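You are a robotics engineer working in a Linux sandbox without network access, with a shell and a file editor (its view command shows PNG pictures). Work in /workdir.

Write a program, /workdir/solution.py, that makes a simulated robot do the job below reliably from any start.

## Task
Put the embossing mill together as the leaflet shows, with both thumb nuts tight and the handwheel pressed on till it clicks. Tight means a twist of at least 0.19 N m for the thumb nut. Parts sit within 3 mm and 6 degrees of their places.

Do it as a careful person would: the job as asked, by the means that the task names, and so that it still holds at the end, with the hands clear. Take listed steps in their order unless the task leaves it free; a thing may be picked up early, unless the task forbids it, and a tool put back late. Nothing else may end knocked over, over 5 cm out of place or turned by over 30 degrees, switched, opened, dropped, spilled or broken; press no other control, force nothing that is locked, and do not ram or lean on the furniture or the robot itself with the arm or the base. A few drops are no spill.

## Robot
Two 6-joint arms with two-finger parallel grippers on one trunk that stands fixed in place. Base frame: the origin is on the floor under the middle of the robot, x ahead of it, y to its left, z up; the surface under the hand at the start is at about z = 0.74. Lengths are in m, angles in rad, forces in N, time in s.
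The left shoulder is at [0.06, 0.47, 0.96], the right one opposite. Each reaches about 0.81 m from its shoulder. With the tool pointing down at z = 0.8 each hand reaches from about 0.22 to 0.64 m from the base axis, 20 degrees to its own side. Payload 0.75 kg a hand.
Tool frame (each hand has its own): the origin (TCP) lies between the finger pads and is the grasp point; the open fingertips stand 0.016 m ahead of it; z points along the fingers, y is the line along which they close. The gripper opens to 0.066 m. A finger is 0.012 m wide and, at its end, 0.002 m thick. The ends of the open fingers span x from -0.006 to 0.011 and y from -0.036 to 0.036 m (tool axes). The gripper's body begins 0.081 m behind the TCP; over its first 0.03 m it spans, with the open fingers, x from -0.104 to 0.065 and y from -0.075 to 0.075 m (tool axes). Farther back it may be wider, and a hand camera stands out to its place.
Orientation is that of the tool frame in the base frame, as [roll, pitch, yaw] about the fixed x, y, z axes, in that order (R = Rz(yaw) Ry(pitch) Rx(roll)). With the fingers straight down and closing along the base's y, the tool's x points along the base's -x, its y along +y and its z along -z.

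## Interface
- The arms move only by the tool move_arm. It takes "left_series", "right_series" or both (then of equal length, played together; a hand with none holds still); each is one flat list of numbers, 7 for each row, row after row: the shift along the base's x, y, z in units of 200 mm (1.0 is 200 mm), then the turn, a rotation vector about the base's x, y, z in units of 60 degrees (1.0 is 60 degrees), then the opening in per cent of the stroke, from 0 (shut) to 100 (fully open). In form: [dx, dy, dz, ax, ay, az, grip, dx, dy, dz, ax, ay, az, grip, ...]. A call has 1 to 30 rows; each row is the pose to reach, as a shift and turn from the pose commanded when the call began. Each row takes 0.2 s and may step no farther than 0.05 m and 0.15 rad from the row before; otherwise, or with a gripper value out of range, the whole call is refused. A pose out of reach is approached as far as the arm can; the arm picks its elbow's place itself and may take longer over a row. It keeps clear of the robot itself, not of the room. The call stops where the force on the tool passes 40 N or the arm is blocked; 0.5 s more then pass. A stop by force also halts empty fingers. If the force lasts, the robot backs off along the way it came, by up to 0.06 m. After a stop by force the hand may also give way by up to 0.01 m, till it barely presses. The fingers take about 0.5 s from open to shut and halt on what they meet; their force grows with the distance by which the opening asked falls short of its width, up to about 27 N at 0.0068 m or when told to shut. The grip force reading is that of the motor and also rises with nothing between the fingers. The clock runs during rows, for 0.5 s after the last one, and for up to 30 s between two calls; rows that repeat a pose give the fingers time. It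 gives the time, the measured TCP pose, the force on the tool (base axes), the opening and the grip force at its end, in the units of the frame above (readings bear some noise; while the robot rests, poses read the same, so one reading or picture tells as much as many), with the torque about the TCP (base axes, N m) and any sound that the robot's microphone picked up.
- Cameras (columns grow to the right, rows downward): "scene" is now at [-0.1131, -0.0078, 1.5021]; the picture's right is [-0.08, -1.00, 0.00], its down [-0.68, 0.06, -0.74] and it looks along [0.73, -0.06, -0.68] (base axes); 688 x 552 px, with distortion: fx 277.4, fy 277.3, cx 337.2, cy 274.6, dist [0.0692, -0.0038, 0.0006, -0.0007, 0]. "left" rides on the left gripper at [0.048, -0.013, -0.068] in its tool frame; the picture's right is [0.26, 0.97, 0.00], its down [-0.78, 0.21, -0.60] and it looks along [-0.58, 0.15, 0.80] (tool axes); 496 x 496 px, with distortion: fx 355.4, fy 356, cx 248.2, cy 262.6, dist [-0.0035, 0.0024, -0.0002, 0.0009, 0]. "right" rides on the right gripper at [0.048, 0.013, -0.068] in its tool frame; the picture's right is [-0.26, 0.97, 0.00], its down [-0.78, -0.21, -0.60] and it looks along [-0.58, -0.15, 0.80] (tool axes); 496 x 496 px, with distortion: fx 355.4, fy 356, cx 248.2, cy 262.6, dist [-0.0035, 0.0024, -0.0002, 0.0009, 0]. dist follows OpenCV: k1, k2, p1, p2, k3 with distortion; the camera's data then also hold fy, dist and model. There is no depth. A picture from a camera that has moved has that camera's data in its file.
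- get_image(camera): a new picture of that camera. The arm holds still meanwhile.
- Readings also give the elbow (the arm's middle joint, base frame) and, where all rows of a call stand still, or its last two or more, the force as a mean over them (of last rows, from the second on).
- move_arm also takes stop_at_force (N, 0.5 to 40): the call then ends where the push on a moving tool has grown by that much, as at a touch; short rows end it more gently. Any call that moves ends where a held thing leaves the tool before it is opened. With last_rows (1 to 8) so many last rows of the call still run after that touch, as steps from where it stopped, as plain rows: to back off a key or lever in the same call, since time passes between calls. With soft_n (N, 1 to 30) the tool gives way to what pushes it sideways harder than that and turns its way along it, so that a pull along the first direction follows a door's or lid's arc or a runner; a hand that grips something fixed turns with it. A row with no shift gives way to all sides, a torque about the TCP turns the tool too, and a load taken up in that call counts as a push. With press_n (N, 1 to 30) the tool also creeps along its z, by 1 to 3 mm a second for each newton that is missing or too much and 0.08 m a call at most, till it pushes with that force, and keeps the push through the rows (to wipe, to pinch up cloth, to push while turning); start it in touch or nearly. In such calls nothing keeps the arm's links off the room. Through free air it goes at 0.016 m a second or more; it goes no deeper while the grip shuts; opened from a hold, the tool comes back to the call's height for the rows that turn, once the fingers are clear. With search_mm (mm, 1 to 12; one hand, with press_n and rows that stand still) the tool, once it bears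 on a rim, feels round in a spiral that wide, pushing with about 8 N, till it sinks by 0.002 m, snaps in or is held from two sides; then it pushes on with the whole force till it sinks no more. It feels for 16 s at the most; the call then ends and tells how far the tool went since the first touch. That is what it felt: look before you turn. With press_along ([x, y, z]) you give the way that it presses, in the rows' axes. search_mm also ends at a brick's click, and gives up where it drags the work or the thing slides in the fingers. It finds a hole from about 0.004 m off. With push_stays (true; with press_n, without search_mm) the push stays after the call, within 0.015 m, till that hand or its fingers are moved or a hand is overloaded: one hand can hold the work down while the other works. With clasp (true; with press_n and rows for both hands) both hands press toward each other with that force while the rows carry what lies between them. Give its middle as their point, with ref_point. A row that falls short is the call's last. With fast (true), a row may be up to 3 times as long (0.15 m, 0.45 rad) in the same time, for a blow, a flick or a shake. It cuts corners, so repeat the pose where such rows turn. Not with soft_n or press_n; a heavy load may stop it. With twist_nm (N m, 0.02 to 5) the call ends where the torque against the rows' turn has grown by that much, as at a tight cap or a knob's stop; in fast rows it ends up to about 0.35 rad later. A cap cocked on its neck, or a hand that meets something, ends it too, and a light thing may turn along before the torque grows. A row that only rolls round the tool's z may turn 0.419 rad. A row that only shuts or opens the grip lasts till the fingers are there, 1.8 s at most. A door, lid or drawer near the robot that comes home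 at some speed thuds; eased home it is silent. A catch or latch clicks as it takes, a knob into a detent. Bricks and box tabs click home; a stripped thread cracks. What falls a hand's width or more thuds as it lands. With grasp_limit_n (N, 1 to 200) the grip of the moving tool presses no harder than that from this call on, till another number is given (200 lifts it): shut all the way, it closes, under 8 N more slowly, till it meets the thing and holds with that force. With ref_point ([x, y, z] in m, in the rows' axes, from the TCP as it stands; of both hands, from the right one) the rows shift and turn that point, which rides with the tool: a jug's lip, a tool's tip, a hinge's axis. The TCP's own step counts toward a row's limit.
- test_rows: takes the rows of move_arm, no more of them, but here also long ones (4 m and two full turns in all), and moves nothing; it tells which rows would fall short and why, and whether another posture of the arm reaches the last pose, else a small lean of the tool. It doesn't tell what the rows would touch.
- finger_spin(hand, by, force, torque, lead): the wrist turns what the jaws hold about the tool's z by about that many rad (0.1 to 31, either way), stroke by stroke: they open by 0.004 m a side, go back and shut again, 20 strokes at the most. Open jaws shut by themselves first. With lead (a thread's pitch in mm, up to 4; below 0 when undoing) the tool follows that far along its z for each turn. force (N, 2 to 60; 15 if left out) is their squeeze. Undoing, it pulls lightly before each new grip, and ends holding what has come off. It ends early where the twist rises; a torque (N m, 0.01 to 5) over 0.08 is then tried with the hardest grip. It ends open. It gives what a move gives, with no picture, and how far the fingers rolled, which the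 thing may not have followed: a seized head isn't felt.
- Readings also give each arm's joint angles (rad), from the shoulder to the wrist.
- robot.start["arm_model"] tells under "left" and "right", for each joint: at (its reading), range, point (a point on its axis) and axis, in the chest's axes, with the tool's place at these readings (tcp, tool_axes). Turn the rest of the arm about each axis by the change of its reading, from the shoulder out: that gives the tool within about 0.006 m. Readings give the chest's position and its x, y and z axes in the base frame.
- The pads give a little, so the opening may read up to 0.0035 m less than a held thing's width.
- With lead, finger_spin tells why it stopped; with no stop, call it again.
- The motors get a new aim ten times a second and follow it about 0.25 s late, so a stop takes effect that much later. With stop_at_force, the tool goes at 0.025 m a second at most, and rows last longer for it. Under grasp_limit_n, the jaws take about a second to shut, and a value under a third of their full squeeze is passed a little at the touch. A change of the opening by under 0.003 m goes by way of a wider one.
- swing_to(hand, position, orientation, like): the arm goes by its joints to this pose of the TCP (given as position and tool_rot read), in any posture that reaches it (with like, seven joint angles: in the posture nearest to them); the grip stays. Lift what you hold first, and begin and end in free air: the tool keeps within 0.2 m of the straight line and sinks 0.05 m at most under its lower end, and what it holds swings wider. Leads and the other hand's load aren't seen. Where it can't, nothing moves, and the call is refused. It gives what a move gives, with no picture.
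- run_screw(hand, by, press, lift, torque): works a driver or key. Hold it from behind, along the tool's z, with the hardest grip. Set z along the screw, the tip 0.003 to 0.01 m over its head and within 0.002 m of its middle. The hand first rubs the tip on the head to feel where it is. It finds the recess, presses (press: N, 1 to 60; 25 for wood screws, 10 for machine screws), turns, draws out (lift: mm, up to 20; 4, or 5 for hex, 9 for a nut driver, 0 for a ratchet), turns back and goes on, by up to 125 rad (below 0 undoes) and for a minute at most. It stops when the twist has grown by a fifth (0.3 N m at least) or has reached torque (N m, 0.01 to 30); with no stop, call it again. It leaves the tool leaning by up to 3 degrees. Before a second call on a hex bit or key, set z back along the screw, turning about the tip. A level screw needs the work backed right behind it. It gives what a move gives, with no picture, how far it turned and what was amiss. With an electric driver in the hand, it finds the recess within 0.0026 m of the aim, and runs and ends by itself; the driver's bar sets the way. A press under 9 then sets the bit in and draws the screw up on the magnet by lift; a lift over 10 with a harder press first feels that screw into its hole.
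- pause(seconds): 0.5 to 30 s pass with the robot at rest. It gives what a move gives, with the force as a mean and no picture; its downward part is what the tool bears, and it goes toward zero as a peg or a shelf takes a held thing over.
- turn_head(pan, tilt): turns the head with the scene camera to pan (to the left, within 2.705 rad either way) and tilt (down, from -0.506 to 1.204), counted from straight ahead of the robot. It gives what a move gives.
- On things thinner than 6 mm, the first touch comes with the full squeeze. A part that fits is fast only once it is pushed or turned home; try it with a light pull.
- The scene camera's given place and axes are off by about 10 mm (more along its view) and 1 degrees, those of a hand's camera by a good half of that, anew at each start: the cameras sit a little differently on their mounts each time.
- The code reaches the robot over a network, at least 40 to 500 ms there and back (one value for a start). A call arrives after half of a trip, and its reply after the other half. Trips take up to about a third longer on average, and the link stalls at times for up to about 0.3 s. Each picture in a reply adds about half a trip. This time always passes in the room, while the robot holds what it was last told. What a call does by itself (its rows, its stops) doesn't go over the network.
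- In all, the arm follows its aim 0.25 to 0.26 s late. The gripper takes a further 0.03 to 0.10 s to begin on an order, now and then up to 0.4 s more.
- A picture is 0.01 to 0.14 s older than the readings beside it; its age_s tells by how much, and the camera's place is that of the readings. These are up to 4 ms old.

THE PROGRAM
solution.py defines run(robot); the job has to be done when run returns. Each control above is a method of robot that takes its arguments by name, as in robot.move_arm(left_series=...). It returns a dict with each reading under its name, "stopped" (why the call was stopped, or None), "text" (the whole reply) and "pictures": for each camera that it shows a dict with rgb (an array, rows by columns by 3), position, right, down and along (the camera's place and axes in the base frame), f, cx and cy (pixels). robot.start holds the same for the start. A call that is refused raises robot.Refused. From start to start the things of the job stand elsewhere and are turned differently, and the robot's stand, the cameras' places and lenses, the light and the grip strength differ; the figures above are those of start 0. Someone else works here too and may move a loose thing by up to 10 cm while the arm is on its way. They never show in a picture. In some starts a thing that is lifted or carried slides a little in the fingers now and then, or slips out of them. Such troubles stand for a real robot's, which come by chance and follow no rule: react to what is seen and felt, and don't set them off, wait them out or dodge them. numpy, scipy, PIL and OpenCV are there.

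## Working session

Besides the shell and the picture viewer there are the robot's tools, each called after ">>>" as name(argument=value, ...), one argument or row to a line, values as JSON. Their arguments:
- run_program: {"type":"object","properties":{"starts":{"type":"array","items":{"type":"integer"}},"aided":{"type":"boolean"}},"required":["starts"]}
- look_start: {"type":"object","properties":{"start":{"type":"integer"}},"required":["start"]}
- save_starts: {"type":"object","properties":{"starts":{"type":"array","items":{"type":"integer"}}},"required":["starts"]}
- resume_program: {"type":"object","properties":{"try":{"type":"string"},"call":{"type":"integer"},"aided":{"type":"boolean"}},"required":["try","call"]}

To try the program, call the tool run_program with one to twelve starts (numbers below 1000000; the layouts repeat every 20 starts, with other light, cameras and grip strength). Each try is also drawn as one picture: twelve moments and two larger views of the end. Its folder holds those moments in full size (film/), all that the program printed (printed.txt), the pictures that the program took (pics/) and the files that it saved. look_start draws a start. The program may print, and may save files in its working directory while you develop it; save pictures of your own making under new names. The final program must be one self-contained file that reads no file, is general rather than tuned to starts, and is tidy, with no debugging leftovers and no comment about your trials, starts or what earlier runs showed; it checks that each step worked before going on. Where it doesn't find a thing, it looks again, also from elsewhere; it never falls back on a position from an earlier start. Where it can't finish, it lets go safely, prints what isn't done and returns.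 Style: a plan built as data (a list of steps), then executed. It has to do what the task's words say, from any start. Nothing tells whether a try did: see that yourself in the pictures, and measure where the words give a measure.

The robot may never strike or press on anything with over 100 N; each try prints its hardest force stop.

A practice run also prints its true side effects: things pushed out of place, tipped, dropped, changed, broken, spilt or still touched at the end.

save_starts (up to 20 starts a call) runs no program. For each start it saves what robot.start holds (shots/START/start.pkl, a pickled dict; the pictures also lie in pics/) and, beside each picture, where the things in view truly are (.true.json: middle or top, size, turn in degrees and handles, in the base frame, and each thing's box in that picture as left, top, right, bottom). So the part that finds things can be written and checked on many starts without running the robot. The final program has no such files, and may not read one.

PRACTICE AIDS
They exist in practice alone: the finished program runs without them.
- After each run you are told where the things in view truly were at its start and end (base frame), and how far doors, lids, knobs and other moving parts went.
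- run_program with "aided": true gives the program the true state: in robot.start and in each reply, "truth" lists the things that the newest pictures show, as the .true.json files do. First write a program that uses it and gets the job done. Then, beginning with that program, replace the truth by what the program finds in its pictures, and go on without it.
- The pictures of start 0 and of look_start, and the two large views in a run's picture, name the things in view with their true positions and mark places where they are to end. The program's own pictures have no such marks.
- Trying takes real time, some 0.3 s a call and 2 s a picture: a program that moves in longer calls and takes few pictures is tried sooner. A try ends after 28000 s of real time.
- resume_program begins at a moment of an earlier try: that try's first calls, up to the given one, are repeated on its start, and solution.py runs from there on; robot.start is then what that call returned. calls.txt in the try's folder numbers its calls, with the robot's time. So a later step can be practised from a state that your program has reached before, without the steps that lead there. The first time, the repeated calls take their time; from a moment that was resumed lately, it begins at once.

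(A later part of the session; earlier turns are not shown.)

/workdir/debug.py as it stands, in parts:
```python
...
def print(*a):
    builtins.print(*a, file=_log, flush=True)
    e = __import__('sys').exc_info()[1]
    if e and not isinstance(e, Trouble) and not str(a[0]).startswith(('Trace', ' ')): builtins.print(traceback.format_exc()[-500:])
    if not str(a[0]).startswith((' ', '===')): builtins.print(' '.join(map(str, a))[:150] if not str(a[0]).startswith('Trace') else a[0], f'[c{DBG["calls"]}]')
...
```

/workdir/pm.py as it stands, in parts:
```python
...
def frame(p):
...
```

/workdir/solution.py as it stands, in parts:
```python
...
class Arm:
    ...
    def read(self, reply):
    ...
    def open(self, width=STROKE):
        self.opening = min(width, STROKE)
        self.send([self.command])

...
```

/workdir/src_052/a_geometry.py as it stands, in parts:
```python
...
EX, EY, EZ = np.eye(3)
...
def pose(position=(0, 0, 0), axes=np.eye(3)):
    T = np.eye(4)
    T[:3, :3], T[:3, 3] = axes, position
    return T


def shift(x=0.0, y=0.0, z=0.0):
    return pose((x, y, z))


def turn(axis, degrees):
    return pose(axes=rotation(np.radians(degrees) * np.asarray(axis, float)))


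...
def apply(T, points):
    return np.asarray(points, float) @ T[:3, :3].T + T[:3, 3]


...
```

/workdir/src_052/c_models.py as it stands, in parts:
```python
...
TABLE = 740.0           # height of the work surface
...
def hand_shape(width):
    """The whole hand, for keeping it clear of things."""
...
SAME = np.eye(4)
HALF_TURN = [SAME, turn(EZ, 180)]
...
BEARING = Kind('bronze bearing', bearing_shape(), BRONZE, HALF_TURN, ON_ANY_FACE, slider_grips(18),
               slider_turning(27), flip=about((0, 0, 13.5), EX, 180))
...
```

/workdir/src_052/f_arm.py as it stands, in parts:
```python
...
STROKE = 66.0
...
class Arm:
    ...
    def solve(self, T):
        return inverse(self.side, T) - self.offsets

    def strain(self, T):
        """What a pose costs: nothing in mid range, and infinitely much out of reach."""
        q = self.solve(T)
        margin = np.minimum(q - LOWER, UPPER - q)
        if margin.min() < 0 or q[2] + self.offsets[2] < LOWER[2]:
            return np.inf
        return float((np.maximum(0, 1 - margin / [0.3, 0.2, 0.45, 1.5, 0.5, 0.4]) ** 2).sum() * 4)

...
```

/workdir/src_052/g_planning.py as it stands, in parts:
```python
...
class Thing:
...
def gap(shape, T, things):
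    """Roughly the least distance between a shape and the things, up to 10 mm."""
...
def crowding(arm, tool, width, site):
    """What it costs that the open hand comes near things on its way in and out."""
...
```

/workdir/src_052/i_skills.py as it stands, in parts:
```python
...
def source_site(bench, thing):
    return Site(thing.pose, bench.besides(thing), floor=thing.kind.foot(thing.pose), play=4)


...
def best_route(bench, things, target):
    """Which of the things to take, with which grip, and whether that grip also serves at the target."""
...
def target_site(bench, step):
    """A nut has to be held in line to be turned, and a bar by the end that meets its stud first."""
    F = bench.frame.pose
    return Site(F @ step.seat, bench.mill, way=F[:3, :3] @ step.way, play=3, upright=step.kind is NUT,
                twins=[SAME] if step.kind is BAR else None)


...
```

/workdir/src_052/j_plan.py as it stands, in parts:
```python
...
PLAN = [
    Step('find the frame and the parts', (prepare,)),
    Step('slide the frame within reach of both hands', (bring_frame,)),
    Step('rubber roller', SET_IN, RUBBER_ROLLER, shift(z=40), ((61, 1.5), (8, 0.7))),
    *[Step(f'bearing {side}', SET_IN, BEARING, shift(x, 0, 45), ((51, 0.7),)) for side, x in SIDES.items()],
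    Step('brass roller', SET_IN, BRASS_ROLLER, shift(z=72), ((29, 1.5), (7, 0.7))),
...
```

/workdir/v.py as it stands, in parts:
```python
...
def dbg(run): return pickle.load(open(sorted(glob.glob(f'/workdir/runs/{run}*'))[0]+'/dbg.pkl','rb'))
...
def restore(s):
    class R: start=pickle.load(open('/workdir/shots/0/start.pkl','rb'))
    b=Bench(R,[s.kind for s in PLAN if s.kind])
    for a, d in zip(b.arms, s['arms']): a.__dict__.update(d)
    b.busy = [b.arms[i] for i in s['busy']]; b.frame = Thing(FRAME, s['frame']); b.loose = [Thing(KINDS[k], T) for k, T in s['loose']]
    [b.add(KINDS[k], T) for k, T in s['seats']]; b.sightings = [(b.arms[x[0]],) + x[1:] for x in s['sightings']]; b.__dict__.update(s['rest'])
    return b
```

View /workdir/pics/m.png

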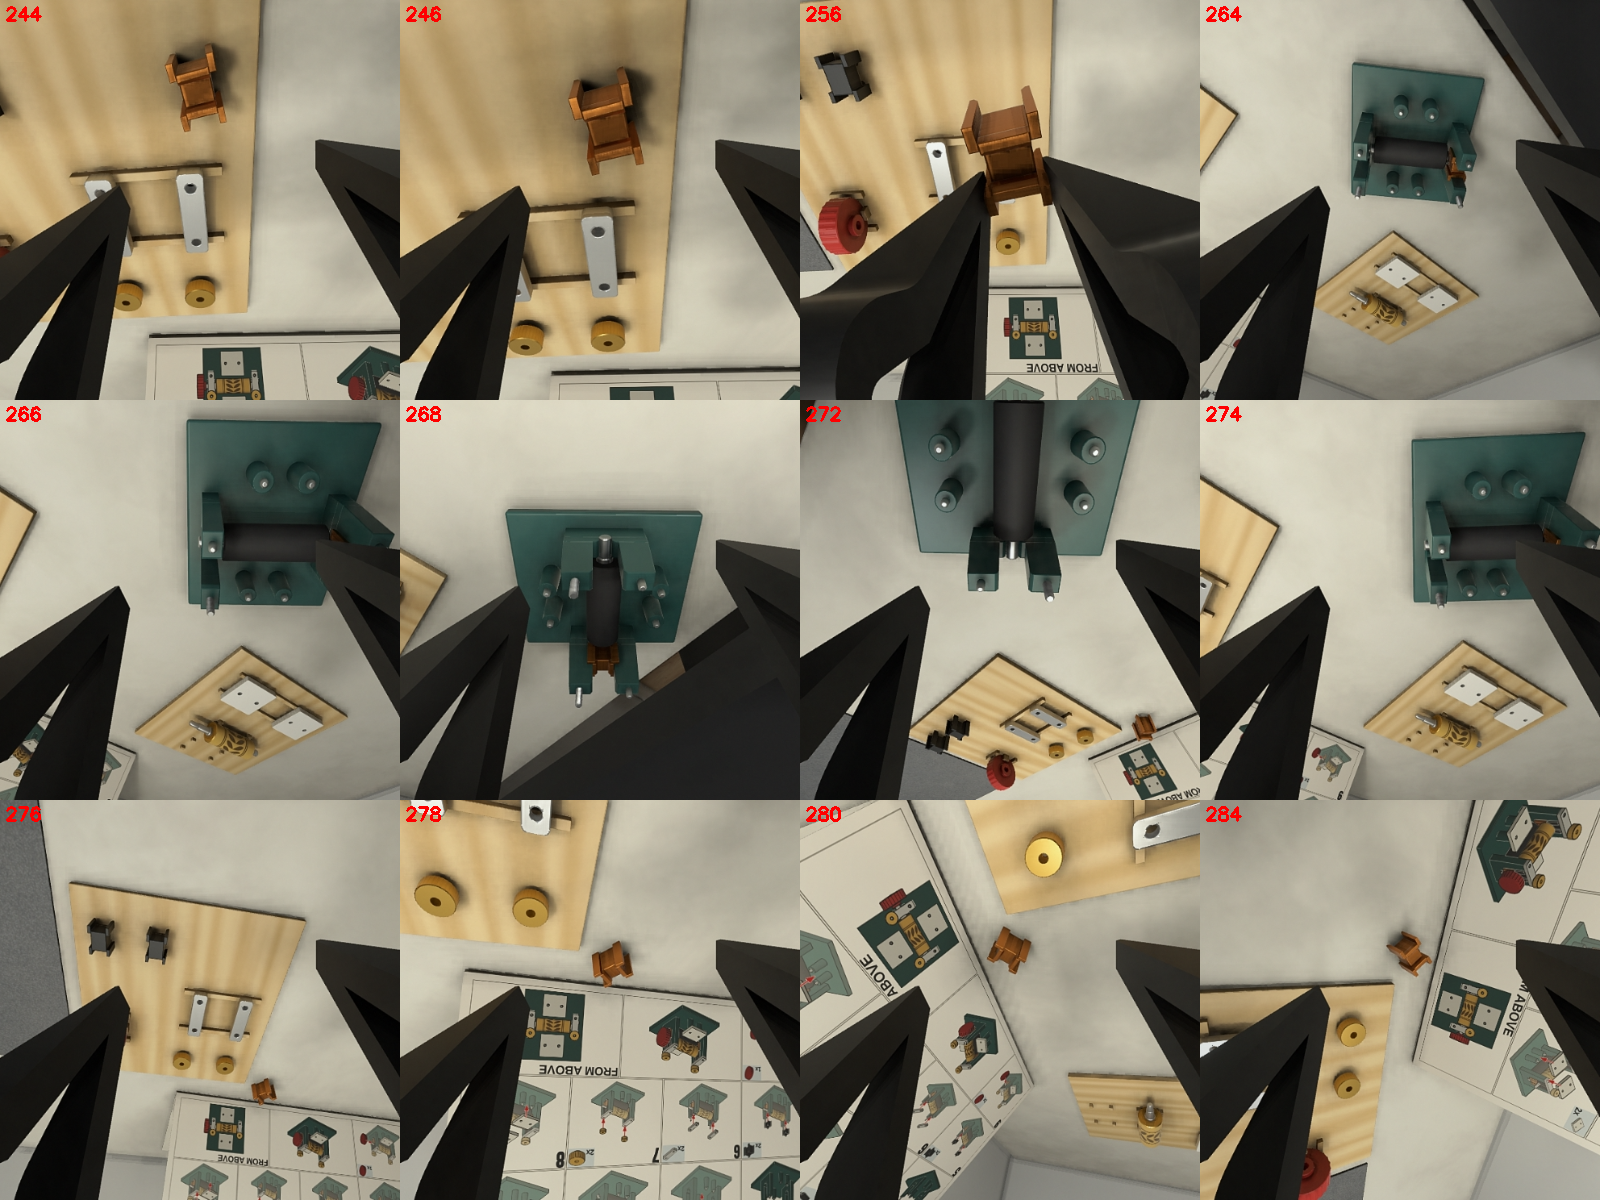

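```bash
cd /workdir && cat > t61.py <<'E'
from v import *
D=dbg('042_start35'); b=restore(D['states'][4]); step=PLAN[4]
b.frame.pose=shift(321,-15,TABLE)@turn(EZ,-51)
for a in b.arms: a.offsets*=0; a.mishaps=[]
b.loose=[t for t in b.loose if t.kind is not BEARING]
for flip in (SAME,BEARING.flip):
  t=Thing(BEARING,shift(717,-158,TABLE)@turn(EZ,-136)@flip)
  site=source_site(b,t); arm=b.arms[0]
  for hold,width,cost in [*BEARING.grips,*BEARING.turning]:
    for tw in HALF_TURN:
        T=t.pose@tw@hold
        if T[0,2]>0.3 and T[2,2]<-0.3:
            hand=hand_shape(round(min(width+8,STROKE)))
            print(width,'z',T[:3,2].round(2),'x',T[:3,0].round(2),'q',arm.solve(T).round(2),'strain %.1f'%(arm.strain(T)),'gap %.1f'%gap(hand,T,site.things),'low %.1f'%(apply(T,np.concatenate(hand.corners))[:,2].min()-site.floor),'crowd %.1f'%crowding(arm,T,width,site))
  print(best_route(b,[t],target_site(b,step)))
E
python3 t61.py | cut -c1-200
```

```text
20.2 z [ 0.35 -0.36 -0.87] x [-0.6   0.62 -0.5 ] q [ 0.57  1.39  0.2  -0.52  1.46  1.41] strain inf gap 10.0 low 15.5 crowd 0.0
20.2 z [ 0.35 -0.36 -0.87] x [ 0.6  -0.62  0.5 ] q [ 0.61  1.4   0.2  -0.52  1.47 -1.7 ] strain inf gap 10.0 low 15.5 crowd 0.0
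20.2 z [ 0.35 -0.36 -0.87] x [-0.6   0.62 -0.5 ] q [ 0.6   1.39  0.2  -0.52  1.47  1.44] strain inf gap 10.0 low 15.5 crowd 0.0
20.2 z [ 0.35 -0.36 -0.87] x [ 0.6  -0.62  0.5 ] q [ 0.58  1.4   0.2  -0.52  1.46 -1.72] strain inf gap 10.0 low 15.5 crowd 0.0
20.2 z [ 0.4  -0.41 -0.82] x [-0.57  0.59 -0.57] q [ 0.62  1.41  0.2  -0.61  1.46  1.47] strain inf gap 10.0 low 13.9 crowd 0.0
20.2 z [ 0.49 -0.51 -0.71] x [-0.49  0.51 -0.71] q [ 0.66  1.44  0.2  -0.79  1.45  1.55] strain inf gap 10.0 low 12.8 crowd 0.0
20.2 z [ 0.57 -0.59 -0.57] x [-0.4   0.41 -0.82] q [ 0.7   1.49  0.2  -0.97  1.45  1.62] strain inf gap 10.0 low 11.7 crowd 0.0
20.2 z [ 0.65 -0.68 -0.34] x [-0.24  0.25 -0.94] q [ 0.74  1.56  0.2  -1.23  1.48  1.73] strain inf gap 10.0 low -15.3 crowd inf
20.2 z [ 0.4  -0.41 -0.82] x [ 0.57 -0.59  0.57] q [ 0.63  1.42  0.2  -0.61  1.46 -1.66] strain inf gap 10.0 low 13.9 crowd 0.0
20.2 z [ 0.49 -0.51 -0.71] x [ 0.49 -0.51  0.71] q [ 0.67  1.45  0.2  -0.79  1.45 -1.59] strain inf gap 10.0 low 12.5 crowd 0.0
20.2 z [ 0.57 -0.59 -0.57] x [ 0.4  -0.41  0.82] q [ 0.7   1.49  0.2  -0.97  1.45 -1.51] strain inf gap 10.0 low -13.7 crowd inf
20.2 z [ 0.65 -0.68 -0.34] x [ 0.24 -0.25  0.94] q [ 0.74  1.57  0.2  -1.23  1.48 -1.4 ] strain inf gap 10.0 low -51.2 crowd inf
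29.6 z [ 0.41  0.4  -0.82] x [-0.59 -0.57 -0.57] q [ 0.38  1.41  0.2   0.27  0.97 -0.48] strain inf gap 10.0 low 13.9 crowd 0.0
29.6 z [ 0.51  0.49 -0.71] x [-0.51 -0.49 -0.71] q [ 0.36  1.19  0.74  0.57  0.55 -0.8 ] strain inf gap 7.8 low 12.8 crowd 0.0
29.6 z [ 0.59  0.57 -0.57] x [-0.41 -0.4  -0.82] q [ 0.34  1.15  0.94  1.19  0.37 -1.42] strain 6.1 gap -1.6 low 11.7 crowd inf
29.6 z [ 0.68  0.65 -0.34] x [-0.25 -0.24 -0.94] q [ 0.32  1.18  1.06  2.14  0.5  -2.36] strain inf gap -7.7 low -15.3 crowd inf
29.6 z [ 0.41  0.4  -0.82] x [0.59 0.57 0.57] q [0.37 1.35 0.34 0.29 0.9  2.63] strain inf gap 10.0 low 13.9 crowd 0.0
29.6 z [ 0.51  0.49 -0.71] x [0.51 0.49 0.71] q [0.35 1.18 0.78 0.61 0.52 2.3 ] strain 5.7 gap -0.5 low 12.5 crowd inf
29.6 z [ 0.59  0.57 -0.57] x [0.41 0.4  0.82] q [0.34 1.14 0.96 1.25 0.37 1.66] strain 6.2 gap -13.9 low -13.7 crowd inf
29.6 z [ 0.68  0.65 -0.34] x [0.25 0.24 0.94] q [0.32 1.19 1.06 2.16 0.51 0.76] strain inf gap -12.9 low -51.2 crowd inf
None
20.2 z [ 0.65 -0.68 -0.34] x [ 0.24 -0.25  0.94] q [ 0.74  1.57  0.2  -1.23  1.48 -1.4 ] strain inf gap 10.0 low -51.2 crowd inf
20.2 z [ 0.57 -0.59 -0.57] x [ 0.4  -0.41  0.82] q [ 0.7   1.49  0.2  -0.97  1.45 -1.51] strain inf gap 10.0 low -13.7 crowd inf
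20.2 z [ 0.49 -0.51 -0.71] x [ 0.49 -0.51  0.71] q [ 0.67  1.45  0.2  -0.79  1.45 -1.59] strain inf gap 10.0 low 12.5 crowd 0.0
20.2 z [ 0.4  -0.41 -0.82] x [ 0.57 -0.59  0.57] q [ 0.63  1.42  0.2  -0.61  1.46 -1.66] strain inf gap 10.0 low 13.9 crowd 0.0
20.2 z [ 0.65 -0.68 -0.34] x [-0.24  0.25 -0.94] q [ 0.74  1.56  0.2  -1.23  1.48  1.73] strain inf gap 10.0 low -15.3 crowd inf
20.2 z [ 0.57 -0.59 -0.57] x [-0.4   0.41 -0.82] q [ 0.7   1.49  0.2  -0.97  1.45  1.62] strain inf gap 10.0 low 11.7 crowd 0.0
20.2 z [ 0.49 -0.51 -0.71] x [-0.49  0.51 -0.71] q [ 0.66  1.44  0.2  -0.79  1.45  1.55] strain inf gap 10.0 low 12.8 crowd 0.0
20.2 z [ 0.4  -0.41 -0.82] x [-0.57  0.59 -0.57] q [ 0.62  1.41  0.2  -0.61  1.46  1.47] strain inf gap 10.0 low 13.9 crowd 0.0
29.6 z [ 0.68  0.65 -0.34] x [0.25 0.24 0.94] q [0.32 1.19 1.06 2.16 0.51 0.76] strain inf gap -12.9 low -51.2 crowd inf
29.6 z [ 0.59  0.57 -0.57] x [0.41 0.4  0.82] q [0.34 1.14 0.96 1.25 0.37 1.66] strain 6.2 gap -13.9 low -13.7 crowd inf
29.6 z [ 0.51  0.49 -0.71] x [0.51 0.49 0.71] q [0.35 1.18 0.78 0.61 0.52 2.3 ] strain 5.7 gap -0.5 low 12.5 crowd inf
29.6 z [ 0.41  0.4  -0.82] x [0.59 0.57 0.57] q [0.37 1.35 0.34 0.29 0.9  2.63] strain inf gap 10.0 low 13.9 crowd 0.0
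29.6 z [ 0.68  0.65 -0.34] x [-0.25 -0.24 -0.94] q [ 0.32  1.18  1.06  2.14  0.5  -2.36] strain inf gap -7.7 low -15.3 crowd inf
29.6 z [ 0.59  0.57 -0.57] x [-0.41 -0.4  -0.82] q [ 0.34  1.15  0.94  1.19  0.37 -1.42] strain 6.1 gap -1.6 low 11.7 crowd inf
29.6 z [ 0.51  0.49 -0.71] x [-0.51 -0.49 -0.71] q [ 0.36  1.19  0.74  0.57  0.55 -0.8 ] strain inf gap 7.8 low 12.8 crowd 0.0
29.6 z [ 0.41  0.4  -0.82] x [-0.59 -0.57 -0.57] q [ 0.38  1.41  0.2   0.27  0.97 -0.48] strain inf gap 10.0 low 13.9 crowd 0.0
None
```

```bash
cd /workdir && md5sum solution.py final_052.py && wc -l solution.py && python3 -c "import ast;ast.parse(open('solution.py').read())" && grep -n -i -E "start [0-9]|trial|debug|earlier run|truth|open\(" solution.py | head -20
```

```text
1a99d05a2f374ea24a6031153002fca9  solution.py
1a99d05a2f374ea24a6031153002fca9  final_052.py
2140 solution.py
927:        """How far the open hand stays in front of the deck, both in truth and as the robot reckons."""
1091:    def open(self, width=STROKE):
1312:            arm.open(width)
1324:                    return arm.open()
1525:    arm.open()
1538:            arm.open(choice.width + 2 * site.play + 1)
1559:    arm.open(arm.width + 2 * play + 1)
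1749:            self.arm.open()
1868:        arm.open(42)
1990:    arm.open()
1995:        arm.open(choice.width + 9 + (distance > 20) * 20)
2010:    arm.open()
2086:        arm.open(arm.width + 8)
2089:        arm.open()
```

```bash
cd /workdir && ls -d */052_* 2>/dev/null; for d in $(ls -d */052_*); do echo "== $d"; ls $d | tr '\n' ' '; echo; tail -n 12 $d/printed.txt; done 2>/dev/null | cut -c1-200 | head -200
```

```text
runs/052_start69
runs/052_start70
runs/052_start71
runs/052_start72
runs/052_start73
runs/052_start75
runs/052_start76
runs/052_start77
runs/052_start78
runs/052_start79
runs/052_start80
runs/052_start81
== runs/052_start69
calls.txt film film.png pics printed.txt solution.py 
The mill is put together.
== runs/052_start70
calls.txt film film.png pics printed.txt solution.py 
The mill is put together.
== runs/052_start71
calls.txt film film.png pics printed.txt solution.py 
bearing by the handwheel: the right arm: stopped in row 11 (right hand): the held thing left the tool; the commanded pose is now the measured one
bearing by the handwheel: no grip gets the bronze bearing from where it lies to its place
bearing by the handwheel: no grip gets the bronze bearing from where it lies to its place
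bearing by the handwheel: no grip gets the bronze bearing from where it lies to its place
bearing by the handwheel: no grip gets the bronze bearing from where it lies to its place
bearing by the handwheel: no grip gets the bronze bearing from where it lies to its place
bearing by the handwheel: no grip gets the bronze bearing from where it lies to its place
bearing by the handwheel: no grip gets the bronze bearing from where it lies to its place
Not done: bearing by the handwheel; brass roller; pressure block far from the handwheel; pressure block by the handwheel; clamp bar far from the handwheel; clamp bar by the handwheel; thumb nut far fr
== runs/052_start72
calls.txt film film.png pics printed.txt solution.py 
feed table by the dowels: the left arm: stopped in row 17 (left hand): the held thing left the tool; the commanded pose is now the measured one
The mill is put together.
== runs/052_start73
calls.txt film film.png pics printed.txt solution.py 
The mill is put together.
== runs/052_start75
calls.txt film film.png pics printed.txt solution.py 
The mill is put together.
== runs/052_start76
calls.txt film film.png pics printed.txt solution.py 
The mill is put together.
== runs/052_start77
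calls.txt film film.png pics printed.txt solution.py 
The mill is put together.
== runs/052_start78
calls.txt film film.png pics printed.txt solution.py 
The mill is put together.
== runs/052_start79
calls.txt film film.png pics printed.txt solution.py 
The mill is put together.
== runs/052_start80
calls.txt film film.png pics printed.txt solution.py 
clamp bar by the handwheel: the clamp bar stands 3.1 mm off its seat
The mill is put together.
== runs/052_start81
calls.txt film film.png pics printed.txt solution.py 
The mill is put together.
```

```bash
cd /workdir && sed -n 1,40p solution.py && echo ... && sed -n 2040,2140p solution.py
```

```text
"""Puts the embossing mill together with two arms and their hand cameras.

All lengths are in mm, poses are 4x4 matrices.  Parts are found by fitting small
solid models to the edges in the pictures; every move near a part is steered by
such a fit.
"""
from collections import Counter
from dataclasses import dataclass, field, replace
from functools import cache, cached_property
from itertools import combinations

import cv2
import numpy as np
from scipy.optimize import least_squares
from scipy.spatial.transform import Rotation

# ---------------------------------------------------------------- geometry

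EX, EY, EZ = np.eye(3)


def unit(v):
    v = np.asarray(v, float)
    return v / (np.linalg.norm(v, axis=-1, keepdims=True) + 1e-12)


def rotation(vector):
    return Rotation.from_rotvec(vector).as_matrix()


def rotvec(matrix):
    return Rotation.from_matrix(matrix[:3, :3]).as_rotvec()


def pose(position=(0, 0, 0), axes=np.eye(3)):
    T = np.eye(4)
    T[:3, :3], T[:3, 3] = axes, position
    return T


...
        if np.linalg.norm(away) > 170:
            bring_frame(bench, step)
        elif np.linalg.norm(aside - bench.frame.pose[:3, 3]) > 25:
            tow(bench, aside)
    finally:
        bench.forget(things)


# ---------------------------------------------------------------- the plan

@dataclass
class Step:
    title: str
    actions: tuple
    kind: Kind = None
    seat: np.ndarray = None     # the part's pose in the frame
    contacts: tuple = ()        # (distance from the seat where the part meets a guide, how well it has to be in line)
    way: np.ndarray = field(default_factory=lambda: EZ)


SET_IN = (put_in, check_seat)
SCREW_ON = (set_nut_on, start_thread, change_hands, run_nut_down, tighten_nut, check_seat)
PRESS_ON = (slide_on, press_home, check_seat)
SIDES = {'far from the handwheel': -HOUSING, 'by the handwheel': HOUSING}
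PLAN = [
    Step('find the frame and the parts', (prepare,)),
    Step('slide the frame within reach of both hands', (bring_frame,)),
    Step('rubber roller', SET_IN, RUBBER_ROLLER, shift(z=40), ((61, 1.5), (8, 0.7))),
    *[Step(f'bearing {side}', SET_IN, BEARING, shift(x, 0, 45), ((51, 0.7),)) for side, x in SIDES.items()],
    Step('brass roller', SET_IN, BRASS_ROLLER, shift(z=72), ((29, 1.5), (7, 0.7))),
    *[Step(f'pressure block {side}', SET_IN, BLOCK, shift(x, 0, 72), ((24, 0.7),)) for side, x in SIDES.items()],
    *[Step(f'clamp bar {side}', SET_IN, BAR, shift(x, 0, POST_TOP), ((20, 0.6),)) for side, x in SIDES.items()],
    *[Step(f'thumb nut {side}', SCREW_ON, NUT, shift(x, POST, 104), ((13, 0.6),)) for side, x in SIDES.items()],
    *[Step(f'feed table {side}', SET_IN, FEED_TABLE, shift(0, y, 48), ((6, 0.7),))
      for side, y in (('by the studs', PILLAR[1]), ('by the dowels', -PILLAR[1]))],
    Step('handwheel', PRESS_ON, WHEEL, shift(68, 0, 72), ((16, 0.7),), EX),
]
ATTEMPTS = 8


def clear(bench, arm):
    """Gets a hand into free air, and notes whether it still holds its part."""
    if arm.held and arm.width < arm.gripped - 4:
        bench.hints.insert(0, arm.tool[:2, 3])
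        arm.held = None
    if not arm.held and arm.opening == 0:
        arm.open(arm.width + 8)
    arm.anchor()
    if not arm.held:
        arm.open()


def recover(bench, afresh):
    """Frees the arms and looks at the frame again; to begin afresh, a held part is put down and looked at anew."""
    for arm in list(bench.busy):
        arm.mishaps.append(arm.tool)
        clear(bench, arm)
        if afresh and (thing := arm.held):
            put_aside(bench, arm)
            bench.forget([thing])
    if bench.frame:
        bench.search_frame()


def carry_out(bench, step):
    """Goes through a step's actions; one that fails is tried anew."""
    done = 0
    for attempt in range(ATTEMPTS):
        try:
            if attempt:
                recover(bench, afresh=attempt % 2 == 0)
            while done < len(step.actions):
                step.actions[done](bench, step)
                done += 1
            return True
        except Exception as trouble:
            print(f'{step.title}: {trouble}')
            done *= not isinstance(trouble, Lost)
    return False


def withdraw(bench):
    """Sets down what a hand still holds, and takes both hands out of the way."""
    for arm in list(bench.busy):
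        for _ in range(2):
            try:
                clear(bench, arm)
                if arm.held:
                    put_aside(bench, arm)
                bench.rest(arm)
                break
            except Exception as trouble:
                print(f'withdrawing the {arm.side} hand: {trouble}')


def run(robot):
    bench, steps = Bench(robot, [step.kind for step in PLAN if step.kind]), list(PLAN)
    while steps and carry_out(bench, steps[0]):
        steps.pop(0)
    withdraw(bench)
    print('Not done: ' + '; '.join(step.title for step in steps) if steps else 'The mill is put together.')
```

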